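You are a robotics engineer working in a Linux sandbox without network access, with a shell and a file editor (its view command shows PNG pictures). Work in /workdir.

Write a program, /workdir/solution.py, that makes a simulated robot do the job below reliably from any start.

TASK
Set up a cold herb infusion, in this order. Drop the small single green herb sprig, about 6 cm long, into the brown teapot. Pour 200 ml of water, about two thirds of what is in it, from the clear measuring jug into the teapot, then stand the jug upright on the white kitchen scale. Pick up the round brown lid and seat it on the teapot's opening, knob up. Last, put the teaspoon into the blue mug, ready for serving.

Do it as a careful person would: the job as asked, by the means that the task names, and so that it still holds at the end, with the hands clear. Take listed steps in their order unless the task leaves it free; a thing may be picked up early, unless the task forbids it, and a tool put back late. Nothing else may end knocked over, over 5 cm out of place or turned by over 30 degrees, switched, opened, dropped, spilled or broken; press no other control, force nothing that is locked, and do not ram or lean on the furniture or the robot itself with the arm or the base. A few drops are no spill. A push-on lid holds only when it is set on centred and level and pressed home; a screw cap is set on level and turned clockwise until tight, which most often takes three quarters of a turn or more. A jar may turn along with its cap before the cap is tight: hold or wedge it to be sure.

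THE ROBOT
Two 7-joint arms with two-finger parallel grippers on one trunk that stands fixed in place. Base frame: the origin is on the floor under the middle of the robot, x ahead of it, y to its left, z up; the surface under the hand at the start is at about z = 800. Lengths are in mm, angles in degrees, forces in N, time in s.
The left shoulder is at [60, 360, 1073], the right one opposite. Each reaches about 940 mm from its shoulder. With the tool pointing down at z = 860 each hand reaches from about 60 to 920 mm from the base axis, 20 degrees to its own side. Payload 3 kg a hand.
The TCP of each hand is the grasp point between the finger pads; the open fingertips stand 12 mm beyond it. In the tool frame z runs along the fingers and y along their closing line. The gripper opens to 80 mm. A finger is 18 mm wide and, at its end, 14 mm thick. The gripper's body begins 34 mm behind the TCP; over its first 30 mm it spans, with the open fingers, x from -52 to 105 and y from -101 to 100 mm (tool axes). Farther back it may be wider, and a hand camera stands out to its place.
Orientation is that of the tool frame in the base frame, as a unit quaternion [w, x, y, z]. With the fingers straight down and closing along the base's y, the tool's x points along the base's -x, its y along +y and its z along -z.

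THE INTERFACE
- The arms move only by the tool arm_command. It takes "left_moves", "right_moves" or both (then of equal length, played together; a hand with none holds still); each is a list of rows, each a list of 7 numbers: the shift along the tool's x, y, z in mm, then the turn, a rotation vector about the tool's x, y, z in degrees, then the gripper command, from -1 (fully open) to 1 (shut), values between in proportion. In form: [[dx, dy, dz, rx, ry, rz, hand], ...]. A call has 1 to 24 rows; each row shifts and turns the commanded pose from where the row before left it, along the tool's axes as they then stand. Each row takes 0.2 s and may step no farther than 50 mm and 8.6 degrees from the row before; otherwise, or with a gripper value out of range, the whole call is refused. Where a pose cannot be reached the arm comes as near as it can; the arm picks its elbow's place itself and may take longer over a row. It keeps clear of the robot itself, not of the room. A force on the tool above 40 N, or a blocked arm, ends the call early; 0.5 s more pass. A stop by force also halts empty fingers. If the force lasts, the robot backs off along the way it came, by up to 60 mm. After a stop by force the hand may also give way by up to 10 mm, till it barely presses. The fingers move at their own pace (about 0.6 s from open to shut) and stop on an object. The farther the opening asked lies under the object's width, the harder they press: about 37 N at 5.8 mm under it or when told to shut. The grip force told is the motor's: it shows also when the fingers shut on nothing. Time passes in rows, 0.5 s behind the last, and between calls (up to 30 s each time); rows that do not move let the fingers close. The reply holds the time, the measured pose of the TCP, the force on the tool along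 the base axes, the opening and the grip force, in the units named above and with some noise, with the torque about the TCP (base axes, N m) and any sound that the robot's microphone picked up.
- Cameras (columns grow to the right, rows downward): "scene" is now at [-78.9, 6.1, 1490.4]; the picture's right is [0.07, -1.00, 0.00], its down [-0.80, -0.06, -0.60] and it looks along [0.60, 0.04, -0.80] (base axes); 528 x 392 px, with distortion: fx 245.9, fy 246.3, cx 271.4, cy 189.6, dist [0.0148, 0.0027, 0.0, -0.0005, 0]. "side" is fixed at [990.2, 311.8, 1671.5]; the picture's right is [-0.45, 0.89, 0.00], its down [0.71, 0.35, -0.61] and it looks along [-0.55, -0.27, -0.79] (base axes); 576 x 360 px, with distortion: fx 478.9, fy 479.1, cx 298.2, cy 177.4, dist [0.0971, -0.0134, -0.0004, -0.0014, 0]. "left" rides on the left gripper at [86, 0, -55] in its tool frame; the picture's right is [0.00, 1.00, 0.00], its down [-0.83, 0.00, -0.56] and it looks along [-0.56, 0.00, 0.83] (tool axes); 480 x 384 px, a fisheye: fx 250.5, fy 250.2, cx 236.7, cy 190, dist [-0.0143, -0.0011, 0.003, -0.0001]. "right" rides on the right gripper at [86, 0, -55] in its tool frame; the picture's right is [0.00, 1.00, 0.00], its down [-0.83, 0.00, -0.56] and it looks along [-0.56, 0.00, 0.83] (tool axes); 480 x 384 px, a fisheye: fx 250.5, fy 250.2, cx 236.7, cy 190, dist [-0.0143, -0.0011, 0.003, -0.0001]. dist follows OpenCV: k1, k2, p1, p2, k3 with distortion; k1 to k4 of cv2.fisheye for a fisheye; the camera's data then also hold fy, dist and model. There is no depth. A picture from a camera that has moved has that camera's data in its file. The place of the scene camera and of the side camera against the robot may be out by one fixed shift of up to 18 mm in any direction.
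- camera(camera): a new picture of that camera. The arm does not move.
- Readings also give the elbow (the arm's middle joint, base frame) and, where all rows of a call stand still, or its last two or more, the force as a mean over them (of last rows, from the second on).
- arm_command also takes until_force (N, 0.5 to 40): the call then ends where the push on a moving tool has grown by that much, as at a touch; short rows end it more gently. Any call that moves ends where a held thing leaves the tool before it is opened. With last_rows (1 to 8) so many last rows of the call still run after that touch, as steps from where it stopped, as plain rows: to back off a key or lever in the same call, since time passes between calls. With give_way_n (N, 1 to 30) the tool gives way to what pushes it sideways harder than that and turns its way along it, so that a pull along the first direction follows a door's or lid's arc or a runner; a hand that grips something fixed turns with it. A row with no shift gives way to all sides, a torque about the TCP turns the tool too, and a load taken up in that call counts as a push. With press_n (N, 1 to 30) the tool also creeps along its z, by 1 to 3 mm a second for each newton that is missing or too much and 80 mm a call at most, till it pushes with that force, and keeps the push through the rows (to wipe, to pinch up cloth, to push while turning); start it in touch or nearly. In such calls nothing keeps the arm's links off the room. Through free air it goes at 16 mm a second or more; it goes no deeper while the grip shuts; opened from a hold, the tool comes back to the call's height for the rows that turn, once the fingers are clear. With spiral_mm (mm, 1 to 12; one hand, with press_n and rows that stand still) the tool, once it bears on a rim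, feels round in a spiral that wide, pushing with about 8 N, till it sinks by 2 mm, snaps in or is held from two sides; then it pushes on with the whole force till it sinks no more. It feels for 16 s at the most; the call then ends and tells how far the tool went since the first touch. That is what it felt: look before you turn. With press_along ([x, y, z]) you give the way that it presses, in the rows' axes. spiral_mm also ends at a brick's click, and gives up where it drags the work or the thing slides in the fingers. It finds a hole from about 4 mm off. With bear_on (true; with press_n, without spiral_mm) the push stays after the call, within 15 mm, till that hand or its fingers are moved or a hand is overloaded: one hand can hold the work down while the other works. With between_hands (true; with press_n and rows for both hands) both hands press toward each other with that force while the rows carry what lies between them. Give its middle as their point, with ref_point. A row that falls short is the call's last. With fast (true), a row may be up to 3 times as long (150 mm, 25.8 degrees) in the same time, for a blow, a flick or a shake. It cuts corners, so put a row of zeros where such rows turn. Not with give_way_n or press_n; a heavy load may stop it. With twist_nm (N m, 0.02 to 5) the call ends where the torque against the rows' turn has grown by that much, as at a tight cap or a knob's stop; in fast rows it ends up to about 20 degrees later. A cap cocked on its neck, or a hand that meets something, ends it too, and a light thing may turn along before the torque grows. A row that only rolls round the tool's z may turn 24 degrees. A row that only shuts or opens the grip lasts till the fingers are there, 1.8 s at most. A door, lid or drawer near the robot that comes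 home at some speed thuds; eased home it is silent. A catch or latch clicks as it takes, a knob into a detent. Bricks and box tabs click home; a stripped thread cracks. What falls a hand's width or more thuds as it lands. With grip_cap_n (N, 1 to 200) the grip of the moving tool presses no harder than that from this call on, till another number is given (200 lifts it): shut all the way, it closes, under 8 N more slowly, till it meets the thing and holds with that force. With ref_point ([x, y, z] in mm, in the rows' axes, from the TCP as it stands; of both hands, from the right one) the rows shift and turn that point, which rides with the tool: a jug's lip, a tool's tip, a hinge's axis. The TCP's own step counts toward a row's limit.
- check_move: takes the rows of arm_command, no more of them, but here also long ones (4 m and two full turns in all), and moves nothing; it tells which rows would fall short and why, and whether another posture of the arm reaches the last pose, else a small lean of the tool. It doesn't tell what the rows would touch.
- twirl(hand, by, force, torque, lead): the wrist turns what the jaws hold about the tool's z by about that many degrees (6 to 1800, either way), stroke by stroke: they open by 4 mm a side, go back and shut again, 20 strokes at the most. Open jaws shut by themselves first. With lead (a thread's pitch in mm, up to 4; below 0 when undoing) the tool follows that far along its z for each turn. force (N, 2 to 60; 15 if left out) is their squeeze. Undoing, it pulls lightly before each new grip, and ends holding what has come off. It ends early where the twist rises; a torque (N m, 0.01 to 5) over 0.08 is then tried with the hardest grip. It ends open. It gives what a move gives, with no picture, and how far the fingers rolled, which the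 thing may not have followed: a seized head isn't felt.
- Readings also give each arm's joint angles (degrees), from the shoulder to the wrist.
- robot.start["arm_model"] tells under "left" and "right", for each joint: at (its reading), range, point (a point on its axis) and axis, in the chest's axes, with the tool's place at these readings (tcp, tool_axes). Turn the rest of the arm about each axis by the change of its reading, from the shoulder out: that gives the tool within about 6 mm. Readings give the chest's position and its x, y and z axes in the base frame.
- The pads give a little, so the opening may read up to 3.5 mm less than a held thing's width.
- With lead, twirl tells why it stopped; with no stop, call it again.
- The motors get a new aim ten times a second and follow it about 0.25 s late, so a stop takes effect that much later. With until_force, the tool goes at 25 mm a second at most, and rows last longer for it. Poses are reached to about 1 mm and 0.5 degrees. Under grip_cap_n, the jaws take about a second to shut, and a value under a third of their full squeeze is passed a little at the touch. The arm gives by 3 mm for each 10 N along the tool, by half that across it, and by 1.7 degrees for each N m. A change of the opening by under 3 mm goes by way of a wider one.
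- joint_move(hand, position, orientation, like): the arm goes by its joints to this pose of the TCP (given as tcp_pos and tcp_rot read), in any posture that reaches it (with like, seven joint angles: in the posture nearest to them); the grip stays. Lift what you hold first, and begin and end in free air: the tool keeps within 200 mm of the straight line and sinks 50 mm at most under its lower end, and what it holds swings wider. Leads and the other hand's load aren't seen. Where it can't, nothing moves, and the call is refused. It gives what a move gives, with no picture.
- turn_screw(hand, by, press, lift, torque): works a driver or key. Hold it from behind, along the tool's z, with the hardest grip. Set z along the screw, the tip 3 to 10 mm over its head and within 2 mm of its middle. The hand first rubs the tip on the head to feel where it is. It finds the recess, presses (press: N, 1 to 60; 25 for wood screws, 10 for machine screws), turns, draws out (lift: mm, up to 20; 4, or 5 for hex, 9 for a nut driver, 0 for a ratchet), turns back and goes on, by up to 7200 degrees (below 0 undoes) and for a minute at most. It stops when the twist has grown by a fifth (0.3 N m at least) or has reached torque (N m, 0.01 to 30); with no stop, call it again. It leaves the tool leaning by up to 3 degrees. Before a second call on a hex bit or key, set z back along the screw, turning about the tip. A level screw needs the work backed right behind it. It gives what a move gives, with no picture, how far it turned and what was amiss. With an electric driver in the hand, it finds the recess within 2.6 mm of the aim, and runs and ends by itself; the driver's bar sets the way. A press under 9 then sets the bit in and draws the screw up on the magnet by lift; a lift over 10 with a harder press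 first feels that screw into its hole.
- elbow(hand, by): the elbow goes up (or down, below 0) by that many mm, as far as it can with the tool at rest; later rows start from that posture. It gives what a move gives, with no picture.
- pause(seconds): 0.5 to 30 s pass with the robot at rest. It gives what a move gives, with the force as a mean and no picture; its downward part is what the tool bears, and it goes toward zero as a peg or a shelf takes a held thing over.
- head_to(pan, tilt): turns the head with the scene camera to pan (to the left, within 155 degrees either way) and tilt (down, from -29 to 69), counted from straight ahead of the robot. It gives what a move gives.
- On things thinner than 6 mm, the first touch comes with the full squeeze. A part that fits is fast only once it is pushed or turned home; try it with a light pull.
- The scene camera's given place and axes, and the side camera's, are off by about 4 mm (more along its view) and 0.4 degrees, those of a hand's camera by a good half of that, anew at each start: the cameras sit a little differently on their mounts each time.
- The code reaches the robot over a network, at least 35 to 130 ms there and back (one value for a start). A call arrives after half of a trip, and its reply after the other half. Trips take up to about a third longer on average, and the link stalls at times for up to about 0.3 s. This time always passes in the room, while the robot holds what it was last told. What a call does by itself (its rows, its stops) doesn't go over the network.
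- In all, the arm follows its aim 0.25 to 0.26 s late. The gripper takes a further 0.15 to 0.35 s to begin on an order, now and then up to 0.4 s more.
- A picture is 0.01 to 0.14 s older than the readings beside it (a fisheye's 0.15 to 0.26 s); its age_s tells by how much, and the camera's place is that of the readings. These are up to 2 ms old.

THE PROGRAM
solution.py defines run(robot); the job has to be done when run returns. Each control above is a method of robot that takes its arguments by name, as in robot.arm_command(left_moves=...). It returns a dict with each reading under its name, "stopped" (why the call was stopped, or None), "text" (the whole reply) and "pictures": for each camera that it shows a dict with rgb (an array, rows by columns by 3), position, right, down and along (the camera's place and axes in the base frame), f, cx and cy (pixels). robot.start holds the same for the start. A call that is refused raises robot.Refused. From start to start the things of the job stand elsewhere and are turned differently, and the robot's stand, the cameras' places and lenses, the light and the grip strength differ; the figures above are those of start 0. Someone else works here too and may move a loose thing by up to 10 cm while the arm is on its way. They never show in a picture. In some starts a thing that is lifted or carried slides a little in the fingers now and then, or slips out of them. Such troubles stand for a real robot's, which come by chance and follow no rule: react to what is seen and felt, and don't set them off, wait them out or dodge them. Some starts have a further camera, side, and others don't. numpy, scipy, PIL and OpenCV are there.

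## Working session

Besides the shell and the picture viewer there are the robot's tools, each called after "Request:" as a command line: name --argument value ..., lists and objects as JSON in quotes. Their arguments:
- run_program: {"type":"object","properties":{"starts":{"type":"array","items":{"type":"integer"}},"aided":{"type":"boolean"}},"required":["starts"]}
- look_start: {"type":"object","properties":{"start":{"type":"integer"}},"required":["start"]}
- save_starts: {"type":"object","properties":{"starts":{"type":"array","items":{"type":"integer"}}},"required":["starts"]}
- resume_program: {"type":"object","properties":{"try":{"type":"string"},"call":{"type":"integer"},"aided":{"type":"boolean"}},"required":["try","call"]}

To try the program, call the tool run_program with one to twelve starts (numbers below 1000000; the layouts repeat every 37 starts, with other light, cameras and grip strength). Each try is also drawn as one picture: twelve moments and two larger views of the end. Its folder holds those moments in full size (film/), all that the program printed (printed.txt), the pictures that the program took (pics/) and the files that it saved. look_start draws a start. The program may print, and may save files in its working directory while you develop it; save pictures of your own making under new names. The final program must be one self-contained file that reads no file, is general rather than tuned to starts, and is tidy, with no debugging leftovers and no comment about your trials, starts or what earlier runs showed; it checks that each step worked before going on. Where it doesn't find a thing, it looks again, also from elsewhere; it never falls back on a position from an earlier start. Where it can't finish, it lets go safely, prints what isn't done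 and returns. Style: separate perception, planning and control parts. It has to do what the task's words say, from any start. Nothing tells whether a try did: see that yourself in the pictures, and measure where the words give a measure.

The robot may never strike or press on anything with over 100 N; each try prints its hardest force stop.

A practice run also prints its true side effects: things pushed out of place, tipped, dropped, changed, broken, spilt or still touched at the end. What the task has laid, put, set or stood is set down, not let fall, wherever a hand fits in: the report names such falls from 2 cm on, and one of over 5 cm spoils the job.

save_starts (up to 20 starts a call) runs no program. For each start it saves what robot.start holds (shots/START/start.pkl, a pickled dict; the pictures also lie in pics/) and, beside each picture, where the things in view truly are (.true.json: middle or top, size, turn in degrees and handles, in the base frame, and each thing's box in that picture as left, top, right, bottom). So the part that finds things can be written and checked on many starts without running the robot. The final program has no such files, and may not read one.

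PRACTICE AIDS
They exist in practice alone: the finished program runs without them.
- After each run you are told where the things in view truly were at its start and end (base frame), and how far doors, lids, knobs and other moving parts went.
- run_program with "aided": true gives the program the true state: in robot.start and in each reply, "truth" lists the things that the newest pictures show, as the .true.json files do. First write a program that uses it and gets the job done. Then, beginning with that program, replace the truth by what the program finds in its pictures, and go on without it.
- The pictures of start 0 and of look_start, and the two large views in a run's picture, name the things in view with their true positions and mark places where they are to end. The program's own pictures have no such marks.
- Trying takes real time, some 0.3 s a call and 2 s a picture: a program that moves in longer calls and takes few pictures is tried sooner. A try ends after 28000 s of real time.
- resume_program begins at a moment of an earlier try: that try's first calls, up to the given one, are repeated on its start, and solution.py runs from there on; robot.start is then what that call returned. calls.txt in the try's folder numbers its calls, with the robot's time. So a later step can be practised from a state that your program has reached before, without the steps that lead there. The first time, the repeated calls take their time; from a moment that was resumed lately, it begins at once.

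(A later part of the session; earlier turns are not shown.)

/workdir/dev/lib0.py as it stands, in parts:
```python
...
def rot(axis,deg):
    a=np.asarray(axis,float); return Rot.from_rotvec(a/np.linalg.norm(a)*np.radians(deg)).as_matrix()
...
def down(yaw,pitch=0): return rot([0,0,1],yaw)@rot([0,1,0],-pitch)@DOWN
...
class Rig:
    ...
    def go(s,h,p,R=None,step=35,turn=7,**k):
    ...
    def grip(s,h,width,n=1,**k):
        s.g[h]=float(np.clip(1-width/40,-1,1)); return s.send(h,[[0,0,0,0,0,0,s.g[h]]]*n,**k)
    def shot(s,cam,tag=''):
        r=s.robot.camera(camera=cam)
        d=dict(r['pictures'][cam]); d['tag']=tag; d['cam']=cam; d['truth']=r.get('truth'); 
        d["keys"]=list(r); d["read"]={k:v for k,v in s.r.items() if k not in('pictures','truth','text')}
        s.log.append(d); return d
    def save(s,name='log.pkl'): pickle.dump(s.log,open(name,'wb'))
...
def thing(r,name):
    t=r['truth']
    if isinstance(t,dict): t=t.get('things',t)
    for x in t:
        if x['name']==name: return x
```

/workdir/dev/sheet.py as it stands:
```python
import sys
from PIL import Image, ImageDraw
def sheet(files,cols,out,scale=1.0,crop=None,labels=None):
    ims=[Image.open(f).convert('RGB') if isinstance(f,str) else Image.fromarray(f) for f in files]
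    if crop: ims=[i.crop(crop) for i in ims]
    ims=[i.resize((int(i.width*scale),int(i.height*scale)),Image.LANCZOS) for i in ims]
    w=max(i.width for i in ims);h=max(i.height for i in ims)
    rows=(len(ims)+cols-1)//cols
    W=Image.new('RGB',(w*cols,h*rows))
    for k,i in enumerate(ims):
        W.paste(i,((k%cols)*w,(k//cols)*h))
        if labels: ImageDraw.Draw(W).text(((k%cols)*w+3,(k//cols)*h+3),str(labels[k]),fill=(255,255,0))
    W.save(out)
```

View /workdir/dev/v.png

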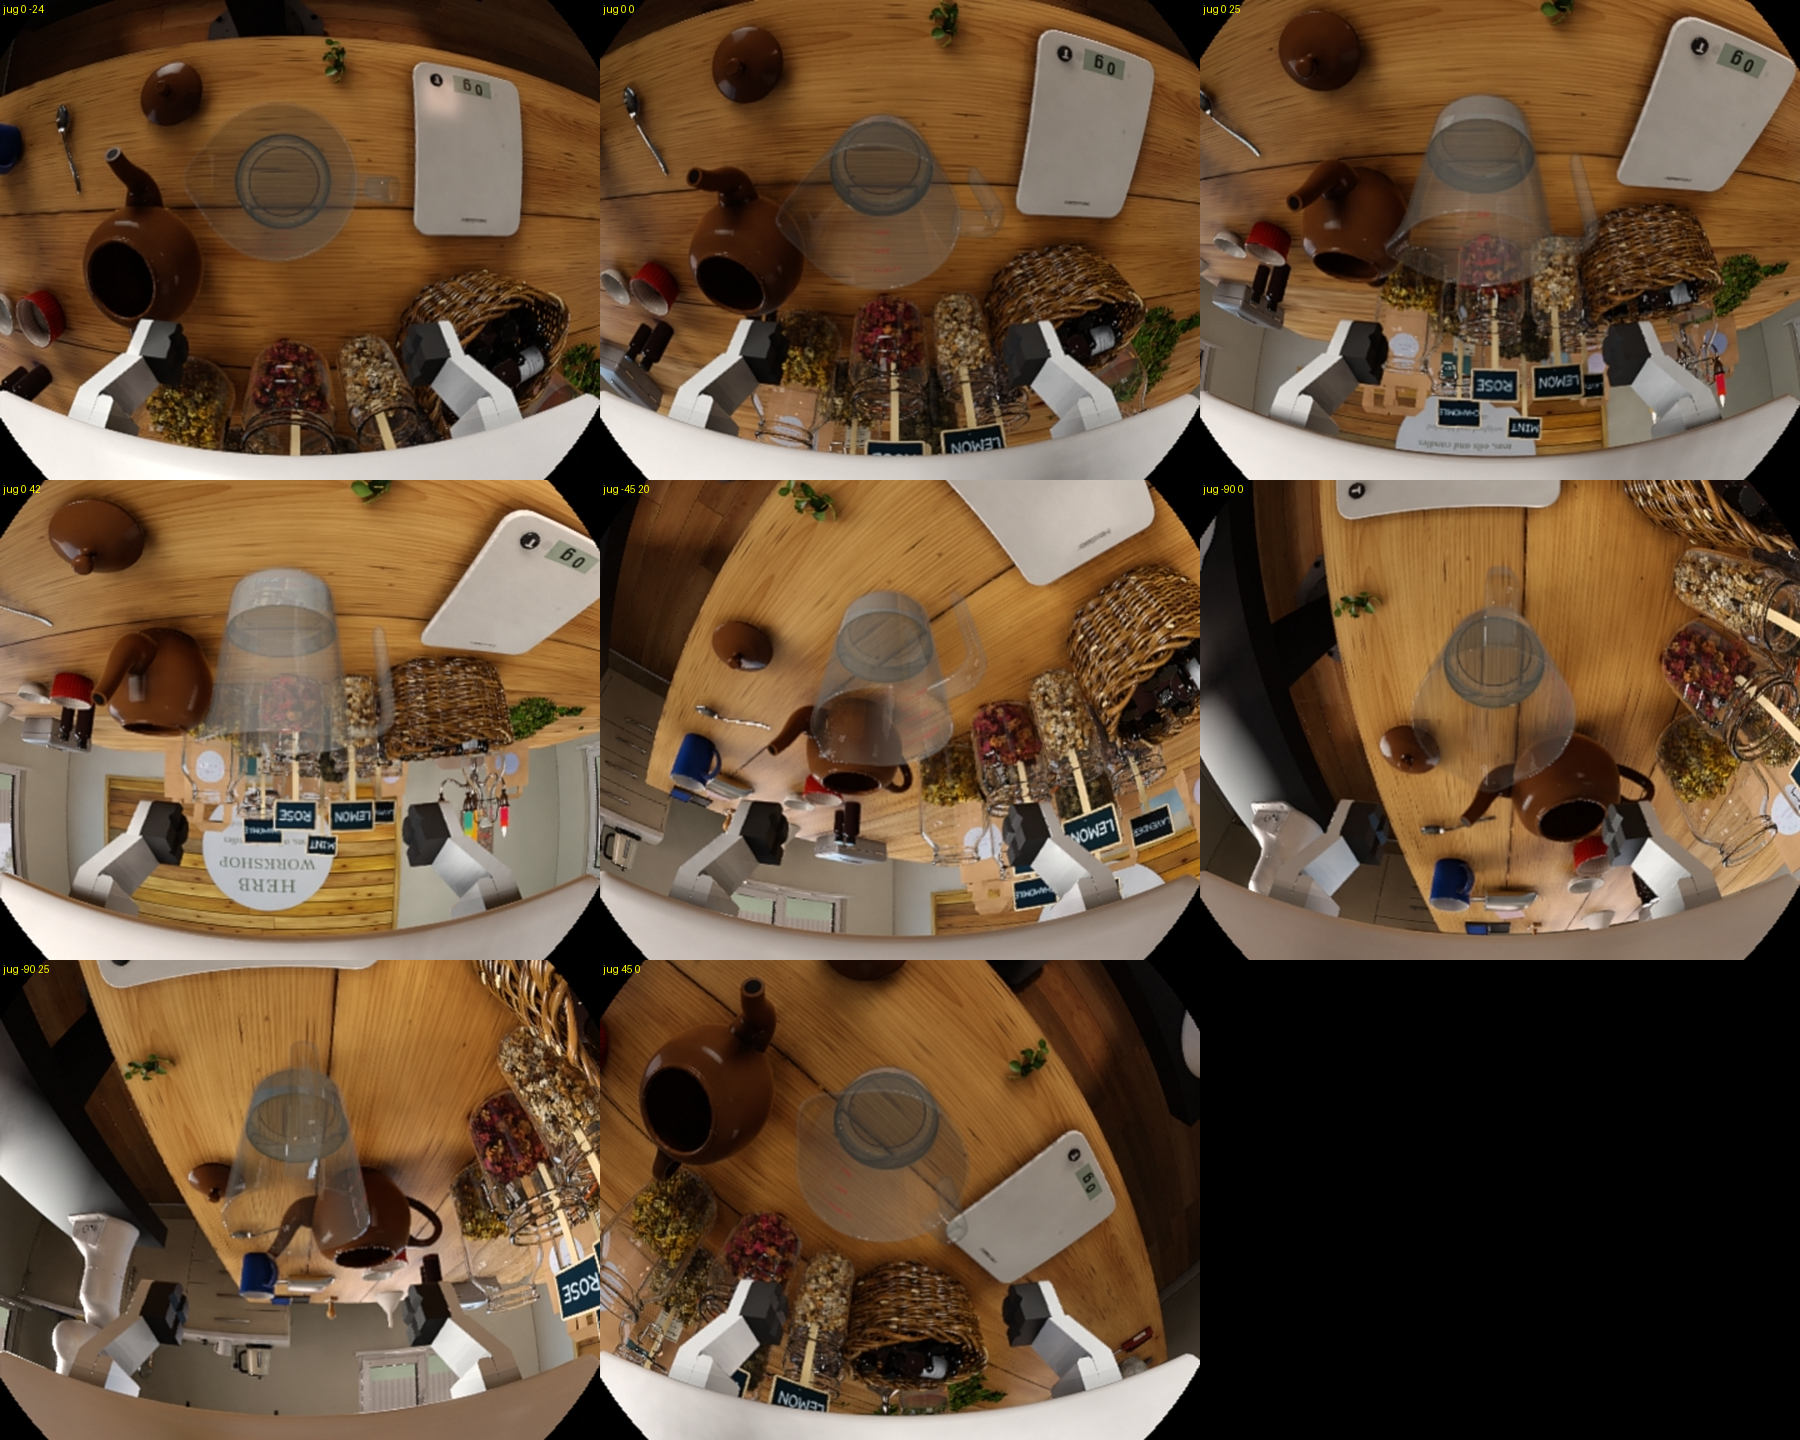

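View /workdir/dev/v2.png

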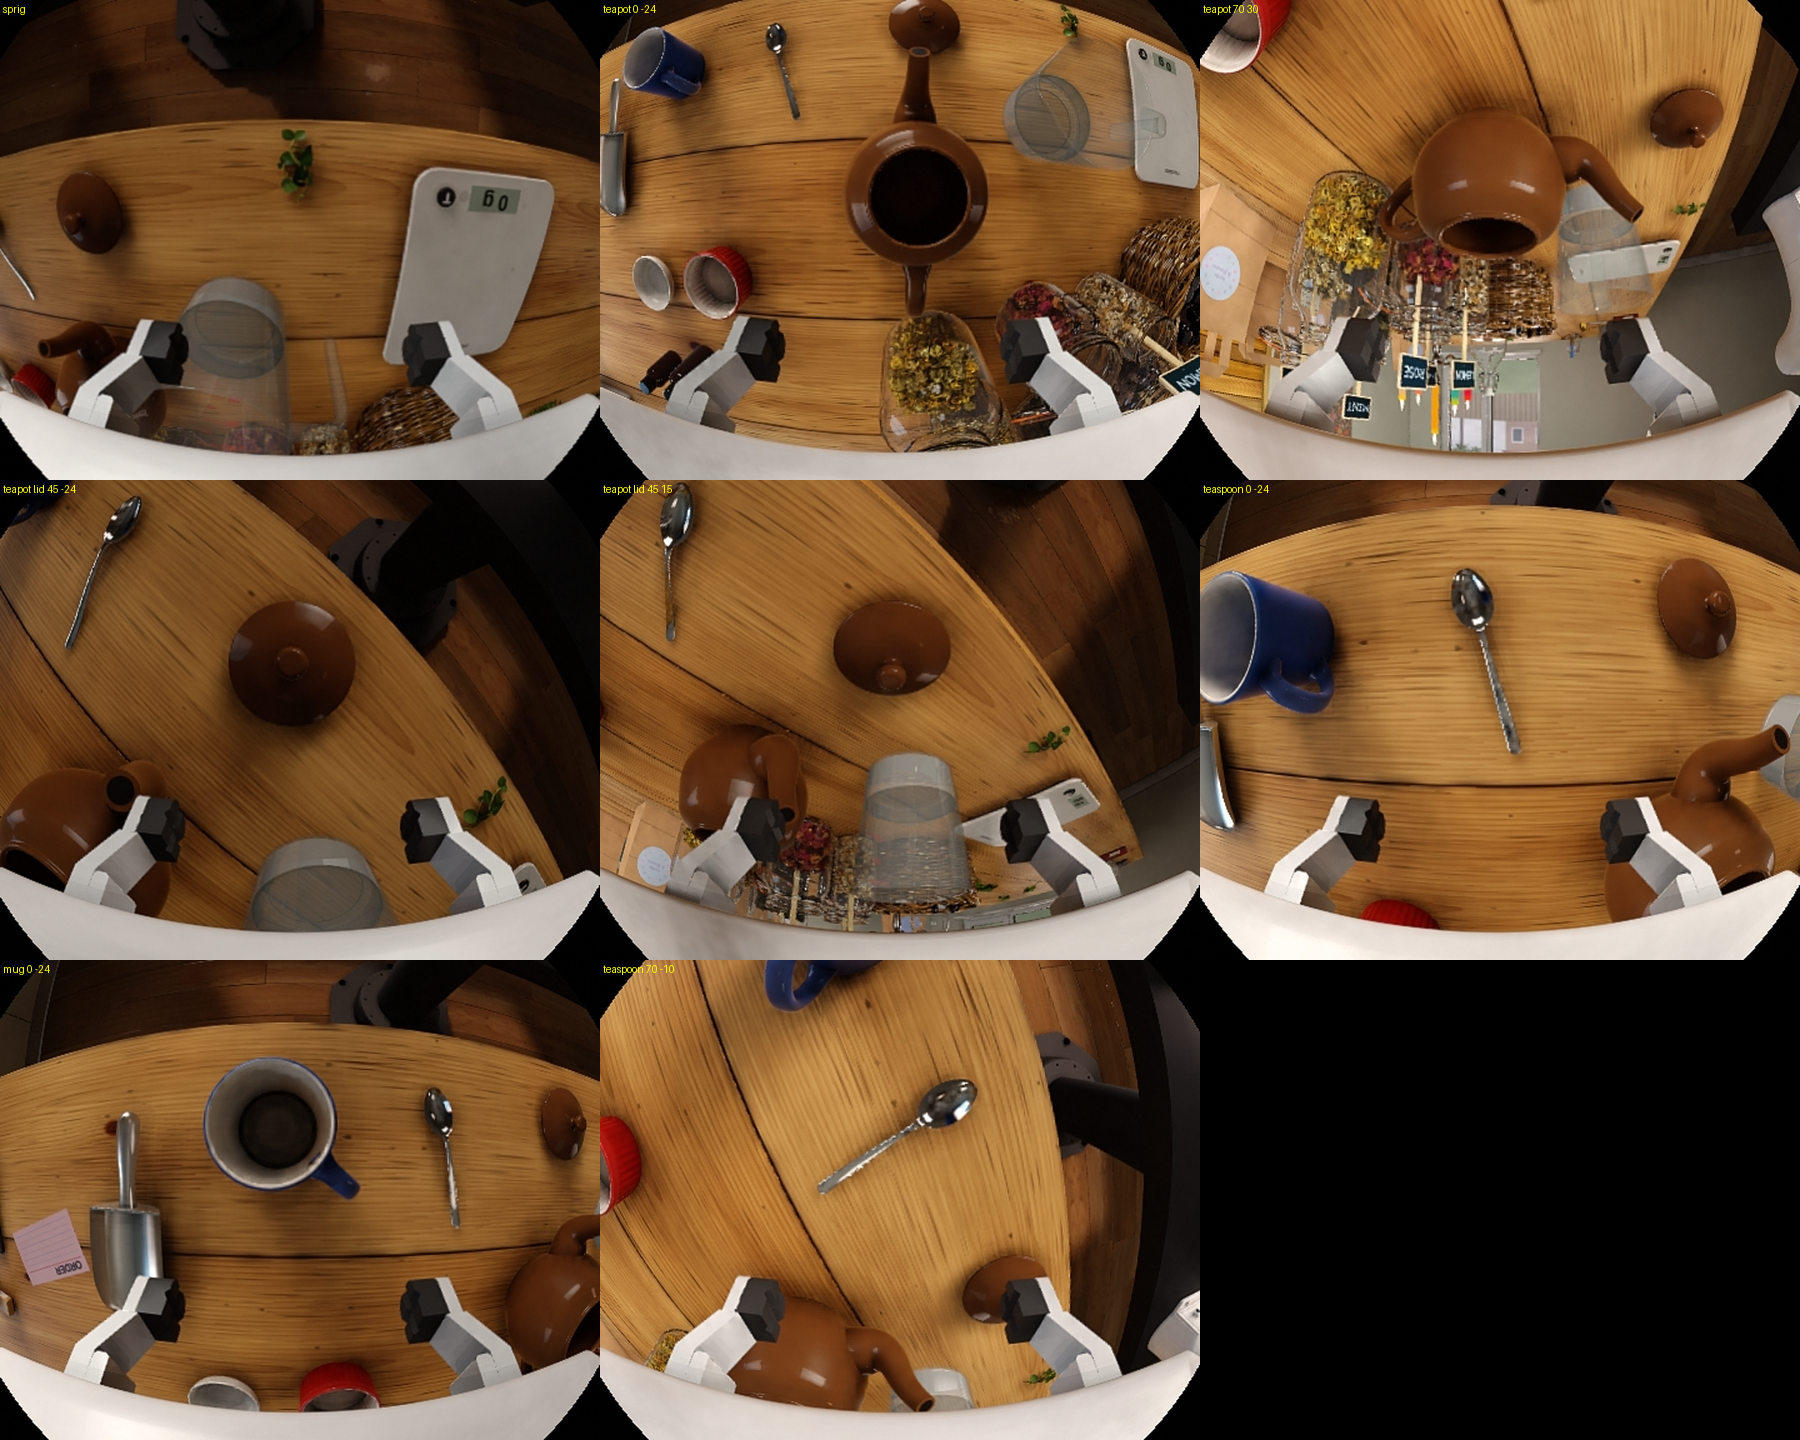

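```bash
cd /workdir/dev && cat > cam.py <<'EOF'
import numpy as np, cv2
def project(d,P):
    P=np.asarray(P,float); q=P-np.asarray(d['position'])
    x=q@np.asarray(d['right']);y=q@np.asarray(d['down']);z=q@np.asarray(d['along'])
    k=d['dist']
    if d['model']=='fisheye':
        r=np.hypot(x,y)+1e-9; th=np.arctan2(r,z); t2=th*th
        s=th*(1+t2*(k[0]+t2*(k[1]+t2*(k[2]+t2*k[3]))))/r; a=x*s;b=y*s
    else:
        z=np.maximum(z,1e-3);x=x/z;y=y/z;r2=x*x+y*y;g=1+r2*(k[0]+r2*(k[1]+r2*k[4]))
        a=x*g+2*k[2]*x*y+k[3]*(r2+2*x*x);b=y*g+k[2]*(r2+2*y*y)+2*k[3]*x*y
    return np.stack([d['f']*a+d['cx'],d['fy']*b+d['cy']],-1)
def plane(d,o,u,v,ur,vr,res):
    a=np.arange(ur[0],ur[1],res);b=np.arange(vr[1],vr[0],-res)
    P=np.asarray(o,float)+a[None,:,None]*np.asarray(u,float)+b[:,None,None]*np.asarray(v,float)
    m=project(d,P).astype(np.float32)
    return cv2.remap(d['rgb'],m[...,0],m[...,1],cv2.INTER_CUBIC)
def grid(im,ur,vr,res,step=20):
    im=im.copy()
    for a in range(int(np.ceil(ur[0]/step))*step,int(ur[1]),step):
        x=int((a-ur[0])/res); im[::4,x]=(0,255,255); cv2.putText(im,str(a),(x+2,12),0,0.38,(255,255,0))
    for b in range(int(np.ceil(vr[0]/step))*step,int(vr[1]),step):
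        y=min(int((vr[1]-b)/res),im.shape[0]-1); im[y,::4]=(0,255,255); cv2.putText(im,str(b),(2,y-2),0,0.38,(255,255,0))
    return im
def boost(im,g=1.6): return np.clip(im.astype(float)*g,0,255).astype(np.uint8)
EOF
python3 -c "
from sheet import *; from cam import *
import pickle
L=pickle.load(open('../runs/004_start0/log.pkl','rb'))
a=np.radians(87);u=np.array([np.cos(a),np.sin(a),0]);v=np.array([-np.sin(a),np.cos(a),0])
o=np.array([560,122,800.]);ur=(-100,100);res=.3
ims=[]
for i in (3,2,1): ims.append(grid(boost(plane(L[i],o,u,[0,0,1],ur,(-20,170),res)),ur,(-20,170),res))
for i,z in ((0,145),(1,145),(0,55)): ims.append(grid(boost(plane(L[i],o+[0,0,z],u,v,ur,(-80,80),res)),ur,(-80,80),res))
sheet(ims,3,'v.png')
"
```

```text
(no output)
```

View /workdir/dev/v.png

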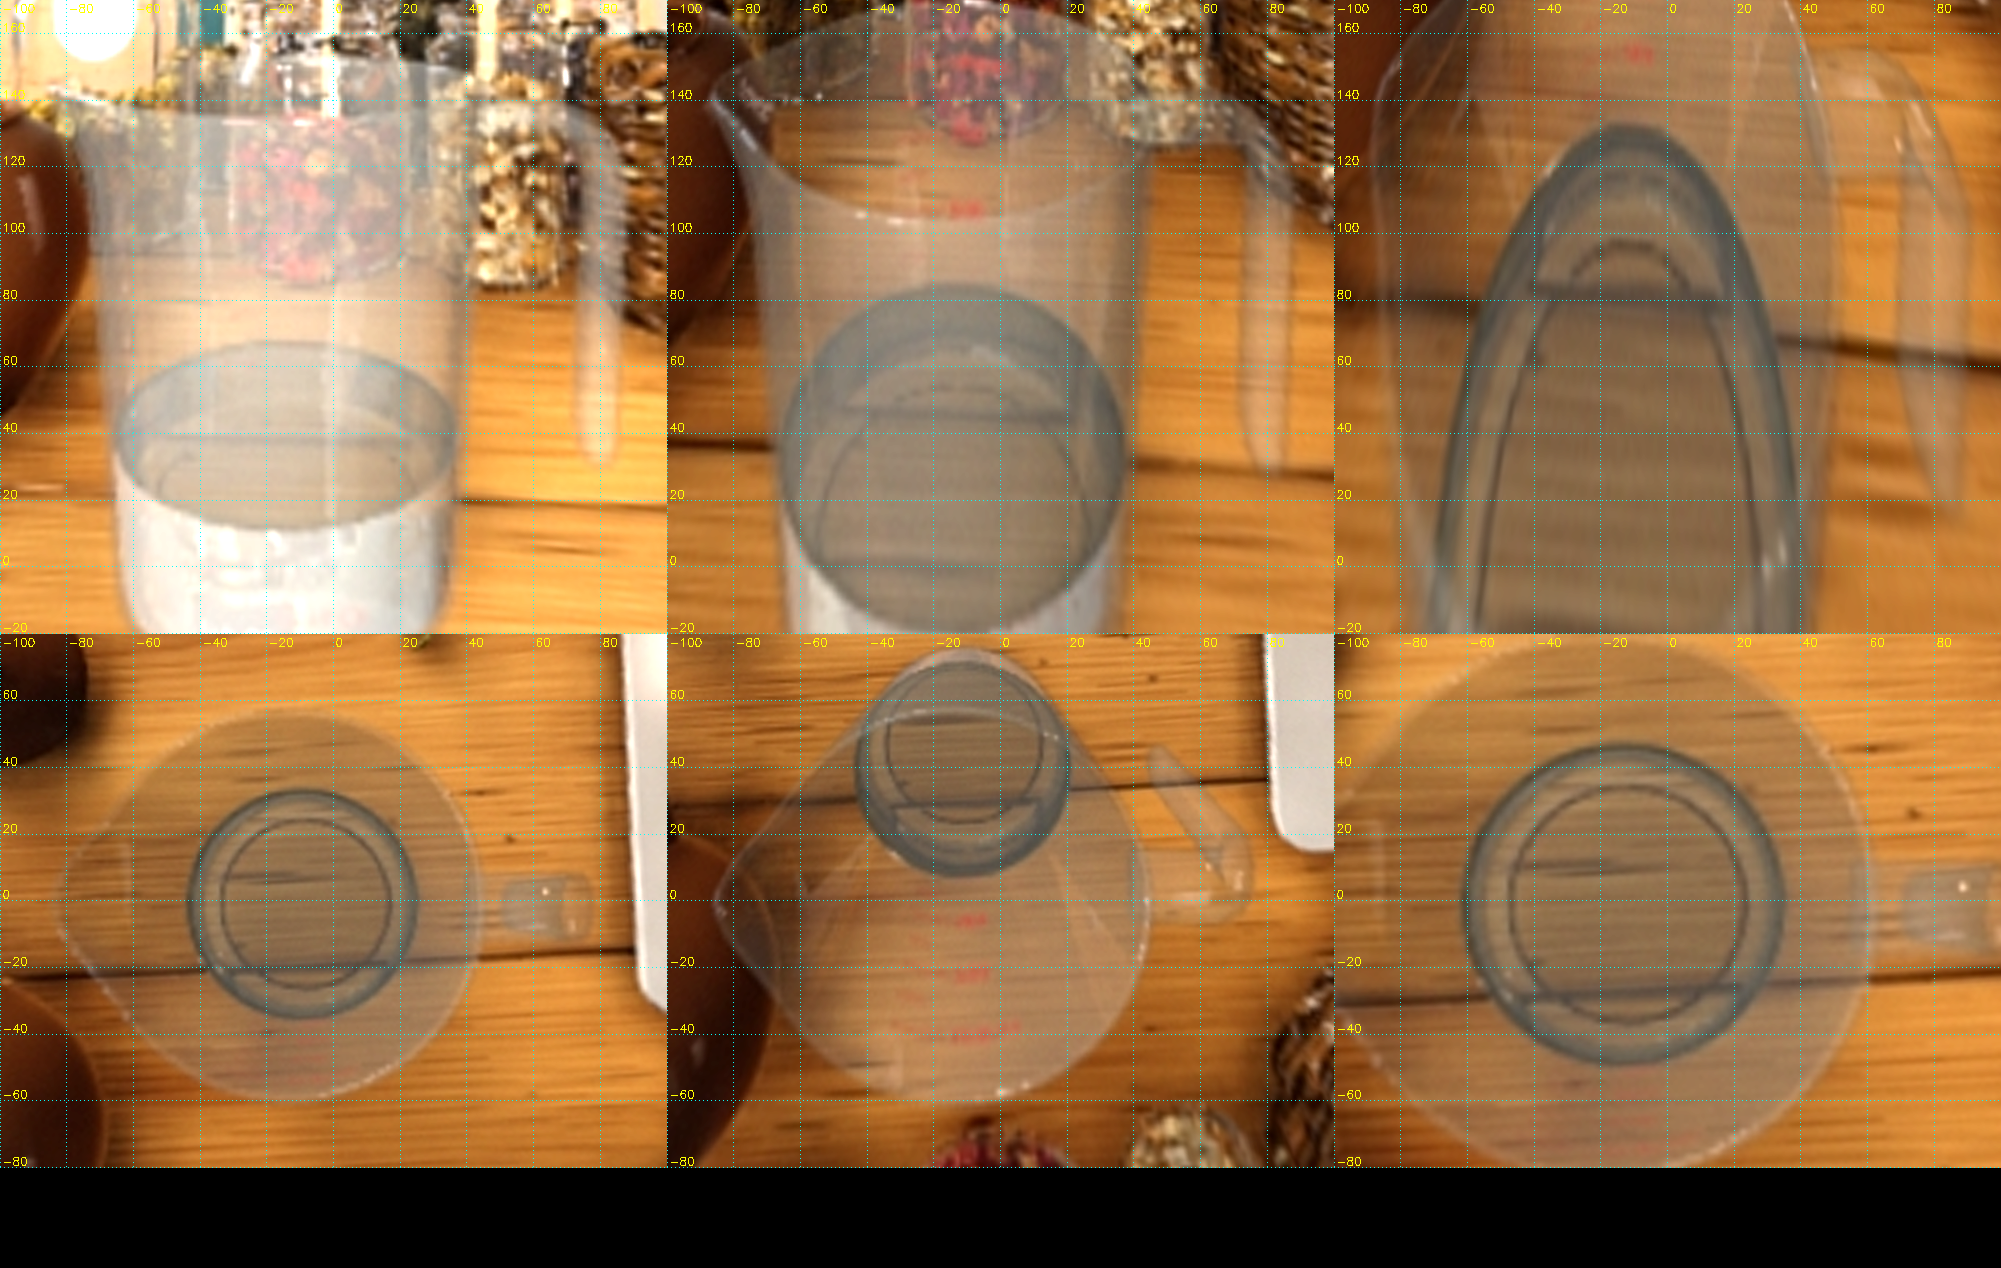

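```bash
cd /workdir && cat dev/lib0.py > solution.py && cat >> solution.py <<'EOF'
def run(robot):
    g=Rig(robot)
    def jug():
        d=g.shot('right','side'); t=thing(d,'measuring jug'); a=np.radians(t['yaw']); u=np.array([np.cos(a),np.sin(a),0])
        print('   jug',t['centre'],t['yaw'],t['tilt'],t['foot_top_z'],'tcp',g.r['left_tcp_pos'],g.r['left_tcp_rot'],'w',g.r['left_grip_width'],g.r['left_grip_force'],'F',g.r['left_wrist_force'],g.r['left_torque'])
        return np.array([*t['centre'][:2],800])-14.5*u,u,t['yaw']
    g.go('right',[330,-150,1150],down(60,30)); g.go('right',[370,-120,1040],down(55,42))
    A,u,yaw=jug()
    for r,z,al,flip in [(78,132,0,0),(86,126,0,0),(91,122,25,0),(78,132,0,1)]:
        R=down(yaw,-al)@rot([0,0,1],180*flip)
        p=A+r*u+[0,0,z]
        print('grasp',r,z,al,flip)
        g.g['left']=-0.3
        if flip: g.go('left',p-R[:,2]*100,down(yaw-90))
        g.go('left',p-R[:,2]*100,R); g.go('left',p,R,step=15); g.go('left',p,R)
        g.grip('left',0); g.shot('left',f'grasped {r} {z} {al}'); jug()
        g.go('left',p+[0,0,40],R,step=8); g.shot('left','lifted'); jug()
        g.r=robot.pause(seconds=10); print(thing(g.r,'measuring jug')); jug()
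        if flip: break
        g.go('left',p+[0,0,-3],R,step=5,until_force=5); print(g.r['text'][:200]); g.grip('left',52); g.go('left',p-R[:,2]*100,R)
        A,u,yaw=jug()
    S=np.array([535,350,818])+r*u+[0,0,z]
    g.go('left',S+[0,0,25],R,step=20); g.go('left',S-[0,0,5],R,step=5,until_force=6); jug(); g.grip('left',52); g.go('left',S+[0,0,100],R)
    g.go('left',[480,350,1060],down(0,-10)); g.shot('left','scale'); jug()
    g.save()
EOF
```

```text
(no output)
```

Request:
run_program --starts '[0]' --aided true

```text
start 0: the program ran to its end; ended at 110 s after 68 calls; force stops 0; side effects: none; picture: runs/005_start0/film.png
truly, at the start (base frame, mm): marjoram sprig middle [406.0, 168.0, 806.0], turned -180.0 degrees; teapot middle [646.0, -50.0, 859.0], turned 0.0 degrees; measuring jug middle [560.0, 122.0, 872.0], turned 87.0 degrees; kitchen scale pan top [528.0, 350.0, 818.0], turned -90.0 degrees; teapot lid middle [443.0, -35.0, 820.0], turned -173.0 degrees; teaspoon middle [496.0, -205.0, 807.0], turned -164.0 degrees; mug middle [483.0, -350.0, 847.0], turned 51.0 degrees; bottle cap middle [707.0, 355.0, 913.0], turned 3.0 degrees; lemon sign middle [794.0, 210.0, 928.0], turned -84.0 degrees; bottle cap middle [753.0, 299.0, 913.0], turned 162.0 degrees; dropper cap middle [705.0, 397.0, 875.0], turned -117.0 degrees; bottle cap middle [747.0, 341.0, 894.0], turned 108.0 degrees; dropper cap middle [745.0, 380.0, 875.0], turned 73.0 degrees; dropper cap middle [733.0, 422.0, 875.0], turned -134.0 degrees; dropper cap middle [795.0, 298.0, 875.0], turned 160.0 degrees; rose jar clasp middle [754.0, 112.0, 910.0], turned to 9.0 degrees (shut 184.0, open 9.0)
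truly, at the end (base frame, mm): marjoram sprig middle [406.0, 168.0, 806.0], turned -180.0 degrees; teapot middle [646.0, -50.0, 859.0], turned 0.0 degrees; measuring jug middle [538.0, 380.0, 890.0], turned 89.0 degrees; kitchen scale pan top [528.0, 350.0, 818.0], turned -90.0 degrees; teapot lid middle [443.0, -35.0, 820.0], turned -173.0 degrees; teaspoon middle [496.0, -205.0, 807.0], turned -164.0 degrees; mug middle [483.0, -350.0, 847.0], turned 51.0 degrees; kitchen scale middle [510.0, 350.0, 809.0], turned -90.0 degrees; kitchen scale tare button middle [424.0, 295.0, 819.0], slid to -0.0 (shut 0.0, open 2.0); bottle cap middle [707.0, 355.0, 913.0], turned 3.0 degrees; dropper cap middle [705.0, 397.0, 875.0], turned -117.0 degrees; oil bottle middle [707.0, 355.0, 863.0], turned 3.0 degrees; dropper cap middle [733.0, 422.0, 875.0], turned -134.0 degrees; dropper cap middle [745.0, 380.0, 875.0], turned 73.0 degrees; bottle cap middle [753.0, 299.0, 913.0], turned 162.0 degrees; bottle cap middle [747.0, 341.0, 894.0], turned 108.0 degrees
truly, parts that move: rose jar clasp turns from 184 (shut) to 9 (open) degrees: 9 at the start, 9 to 9 on the way, 9 at the end; kitchen scale tare button slides from 0 (shut) to 2 (open) mm: -0 at the start, -0 to -0 on the way, -0 at the end
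72.0] 86.0 0 [800.0, 945.0] tcp [565.3, 202.1, 1024.2] [0.001, -0.683, 0.731, -0.001] w 52.1 0.1 F [0.4, 0.7, -1.0] [0.02, 0.02, 0.0]
grasp 91 122 25 0
   jug [561.0, 131.0, 872.0] 85.0 0 [800.0, 945.0] tcp [566.6, 207.5, 921.3] [-0.158, -0.666, 0.714, -0.148] w 22.1 37.0 F [0.0, -0.4, 0.2] [-0.01, -0.01, 0.02]
   jug [560.0, 135.0, 905.0] 86.0 5 [826.0, 985.0] tcp [565.6, 207.7, 960.9] [-0.159, -0.666, 0.714, -0.146] w 21.9 37.5 F [-0.9, -0.3, -4.9] [0.36, -0.01, -0.01]
{'name': 'measuring jug', 'centre': [560.0, 135.0, 905.0], 'size': [173.0, 120.0, 145.0], 'yaw': 86.0, 'tilt': 5, 'foot_top_z': [825.0, 985.0], 'handles': [[566.0, 215.0, 919.0]]}
   jug [560.0, 135.0, 905.0] 86.0 5 [825.0, 985.0] tcp [565.6, 207.5, 960.8] [-0.159, -0.666, 0.714, -0.146] w 21.9 36.7 F [0.5, 0.6, -5.2] [0.4, -0.05, 0.0]
STOP stopped in row 8 (left hand): the force on the tool changed by as much as was asked; the commanded pose now lies on the row's line, as far along as the tool got
time: 73.3
left_tcp_pos: [566.5, 206.7, 932.1]
left_tcp_rot: [-0.162, -0.665, 0.714, -0.149]
left_wrist_force: [-0.1, 0.9, -4.0]
left_torque: [0.33, -0.05, 0.02]
left_grip_width: 21.9
left_grip_force:
   jug [561.0, 138.0, 872.0] 86.0 0 [800.0, 945.0] tcp [567.7, 249.7, 1014.0] [-0.158, -0.666, 0.714, -0.146] w 52.1 0.0 F [0.3, -0.4, -0.1] [-0.04, 0.01, -0.02]
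grasp 78 132 0 1
   jug [561.0, 138.0, 872.0] 86.0 0 [800.0, 945.0] tcp [565.8, 201.2, 932.0] [0.001, 0.731, 0.682, 0.001] w 21.8 36.8 F [-0.2, 0.3, -0.4] [-0.06, 0.08, -0.01]
   jug [560.0, 144.0, 908.0] 86.0 5 [828.0, 989.0] tcp [564.9, 201.3, 973.0] [-0.001, 0.731, 0.682, -0.001] w 21.8 36.9 F [-0.2, -0.2, -4.2] [0.32, 0.0, -0.01]
{'name': 'measuring jug', 'centre': [561.0, 152.0, 901.0], 'size': [173.0, 120.0, 145.0], 'yaw': 86.0, 'tilt': 12, 'foot_top_z': [812.0, 990.0], 'handles': [[567.0, 229.0, 925.0]]}
   jug [561.0, 152.0, 901.0] 86.0 12 [812.0, 990.0] tcp [564.9, 201.4, 973.1] [-0.001, 0.731, 0.682, -0.002] w 21.8 37.1 F [-0.4, 0.3, -4.4] [0.27, 0.0, 0.0]
STOP stopped in row 2 (left hand): the force on the tool changed by as much as was asked; the commanded pose now lies on the row's line, as far along as the tool got
   jug [539.0, 379.0, 903.0] 86.0 13 [813.0, 992.0] tcp [541.9, 427.9, 975.3] [0.001, 0.729, 0.684, 0.0] w 21.8 36.8 F [-0.2, 0.5, -2.3] [0.13, 0.02, 0.01]
   jug [538.0, 380.0, 890.0] 89.0 0 [818.0, 963.0] tcp [481.1, 350.1, 1059.5] [-0.085, -0.001, 0.996, 0.001] w 51.8 0.1 F [0.2, 1.3, -0.5] [0.01, -0.01, -0.01]
```

```bash
cd /workdir/dev && head -16 ../runs/005_start0/printed.txt | cut -c1-230; python3 -c "
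from sheet import *; from cam import *
import pickle
L=pickle.load(open('../runs/005_start0/log.pkl','rb'))
for i,d in enumerate(L): print(i,d['tag'],end=';')
idx=[1,2,4,8,10,16,18,22,23,24,25,27]
sheet([boost(L[i]['rgb'],1.2) for i in idx],4,'v.png',1.0,labels=[str(i)+L[i]['tag'] for i in idx])
"
```

```text
   jug [560.0, 122.0, 872.0] 87.0 0 [800.0, 945.0] tcp [575.1, 269.3, 1163.3] [0.001, 0.0, 1.0, 0.0] w 80.2 0.1 F [-1.0, 0.0, 0.3] [0.02, 0.0, 0.0]
grasp 78 132 0 0
   jug [560.0, 123.0, 872.0] 87.0 0 [800.0, 945.0] tcp [562.7, 185.0, 931.8] [-0.004, -0.687, 0.727, -0.001] w 22.0 37.1 F [-1.6, -0.1, 1.0] [-0.02, 0.0, -0.02]
STOP stopped in row 6 (left hand): the held thing left the tool; the commanded pose is now the measured one
   jug [560.0, 130.0, 872.0] 86.0 0 [800.0, 945.0] tcp [564.2, 185.8, 972.7] [0.004, -0.69, 0.724, 0.0] w 0.2 27.1 F [0.2, -0.5, -1.2] [0.02, -0.01, -0.04]
{'name': 'measuring jug', 'centre': [560.0, 130.0, 872.0], 'size': [173.0, 120.0, 145.0], 'yaw': 86.0, 'tilt': 0, 'foot_top_z': [800.0, 945.0], 'handles': [[566.0, 211.0, 880.0]]}
   jug [560.0, 130.0, 872.0] 86.0 0 [800.0, 945.0] tcp [564.2, 185.8, 972.6] [0.004, -0.69, 0.724, 0.0] w 0.2 26.5 F [0.0, -1.3, 0.1] [0.01, -0.03, -0.01]
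STOP stopped in row 6 (left hand): the force on the tool changed by as much as was asked; the commanded pose now lies on the row's line, as far along as the tool got
time: 26.6
left_tcp_pos: [563.8, 185.4, 951.1]
left_tcp_rot: [0.004, -0.69, 0.724, 0.0]
left_wrist_force: [0.1, 0.6, 1.4]
left_torque: [0.05, 0.0, 0.0]
left_grip_width: 0.2
left_grip_force: 26.4
left_
0 side;1 grasped 78 132 0;2 side;3 lifted;4 side;5 side;6 side;7 grasped 86 126 0;8 side;9 lifted;10 side;11 side;12 side;13 grasped 91 122 25;14 side;15 lifted;16 side;17 side;18 side;19 grasped 78 132 0;20 side;21 lifted;22 side;23 side;24 side;25 scale;26 side;Traceback (most recent call last):
  File "<string>", line 7, in <module>
    sheet([boost(L[i]['rgb'],1.2) for i in idx],4,'v.png',1.0,labels=[str(i)+L[i]['tag'] for i in idx])
                 ~^^^
IndexError: list index out of range
```

View /workdir/dev/v.png

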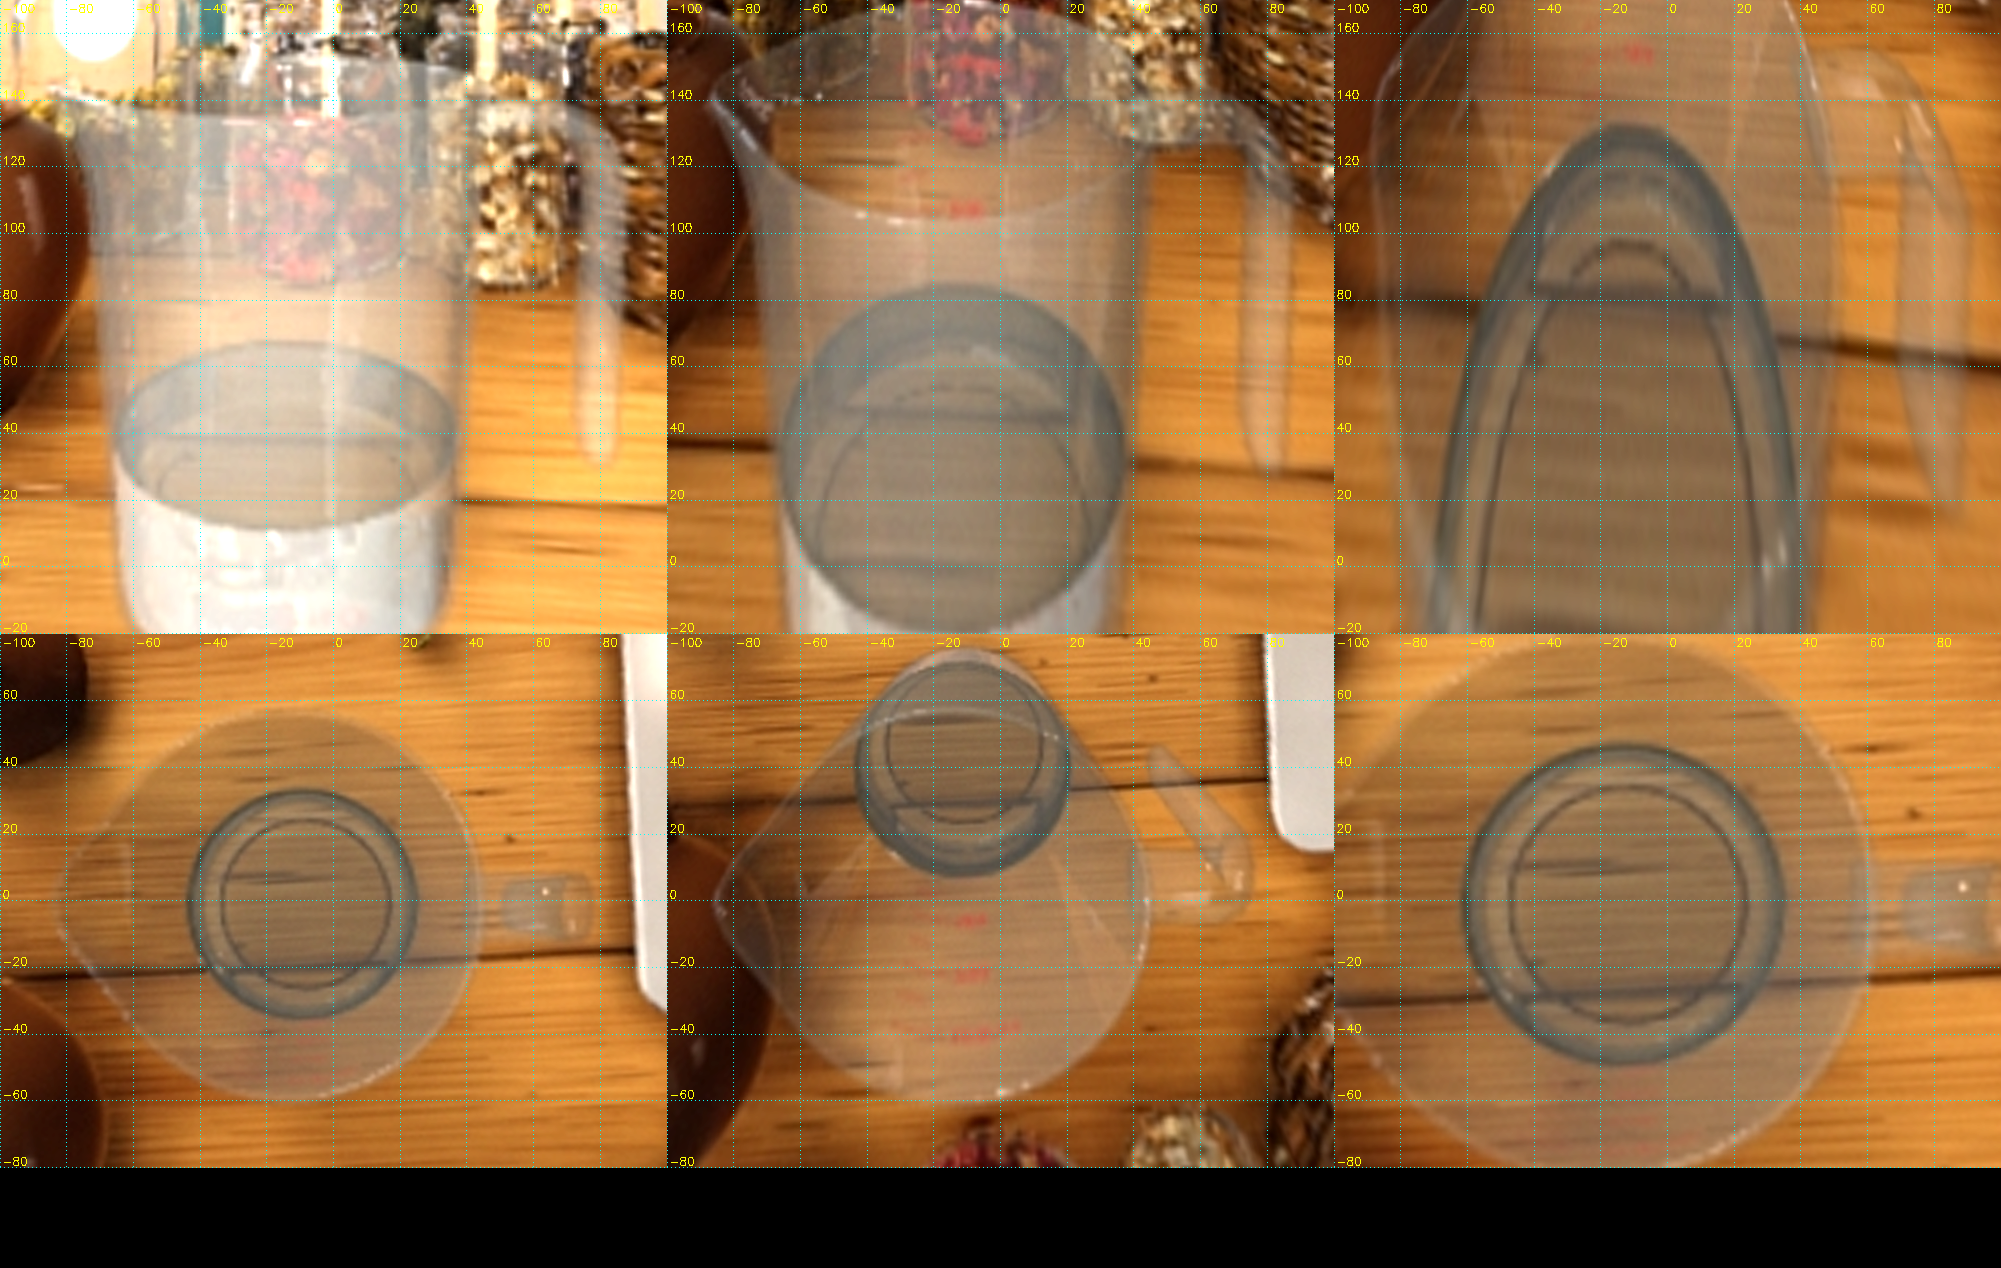

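```bash
cd /workdir/dev && sed -n 17,27p ../runs/005_start0/printed.txt | cut -c1-200; python3 -c "
from sheet import *; from cam import *
import pickle
L=pickle.load(open('../runs/005_start0/log.pkl','rb'))
idx=[1,2,3,15,16,21,23,25]
sheet([boost(L[i]['rgb'],1.2) for i in idx],4,'v.png',1.0,labels=[str(i)+L[i]['tag'] for i in idx])
"
```

```text
   jug [560.0, 131.0, 872.0] 86.0 0 [800.0, 945.0] tcp [562.8, 185.2, 1032.4] [0.001, -0.687, 0.727, -0.003] w 52.3 0.2 F [0.3, 1.4, -0.6] [0.01, 0.0, -0.05]
grasp 86 126 0 0
   jug [560.0, 131.0, 872.0] 86.0 0 [800.0, 945.0] tcp [564.9, 202.1, 925.8] [-0.002, -0.683, 0.73, 0.0] w 21.9 37.3 F [-0.9, 0.5, 0.5] [-0.02, -0.13, 0.0]
   jug [559.0, 132.0, 912.0] 86.0 1 [837.0, 986.0] tcp [564.1, 202.6, 966.2] [-0.001, -0.683, 0.731, 0.002] w 21.9 36.9 F [1.1, 0.7, -3.5] [0.38, -0.02, 0.06]
{'name': 'measuring jug', 'centre': [559.0, 132.0, 911.0], 'size': [173.0, 120.0, 145.0], 'yaw': 86.0, 'tilt': 1, 'foot_top_z': [837.0, 986.0], 'handles': [[565.0, 212.0, 920.0]]}
   jug [559.0, 132.0, 911.0] 86.0 1 [837.0, 986.0] tcp [564.1, 202.6, 966.0] [-0.001, -0.683, 0.731, 0.002] w 21.9 37.5 F [-0.2, 0.1, -4.7] [0.37, -0.08, 0.01]
STOP stopped in row 9 (left hand): the force on the tool changed by as much as was asked; the commanded pose now lies on the row's line, as far along as the tool got
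time: 49.7
left_tcp_pos: [566.4, 202.4, 926.7]
left_tcp_rot: [-0.002, -0.679, 0.734, -0.004]
left_wrist_force: [0.4, -0.5, -2.8]
```

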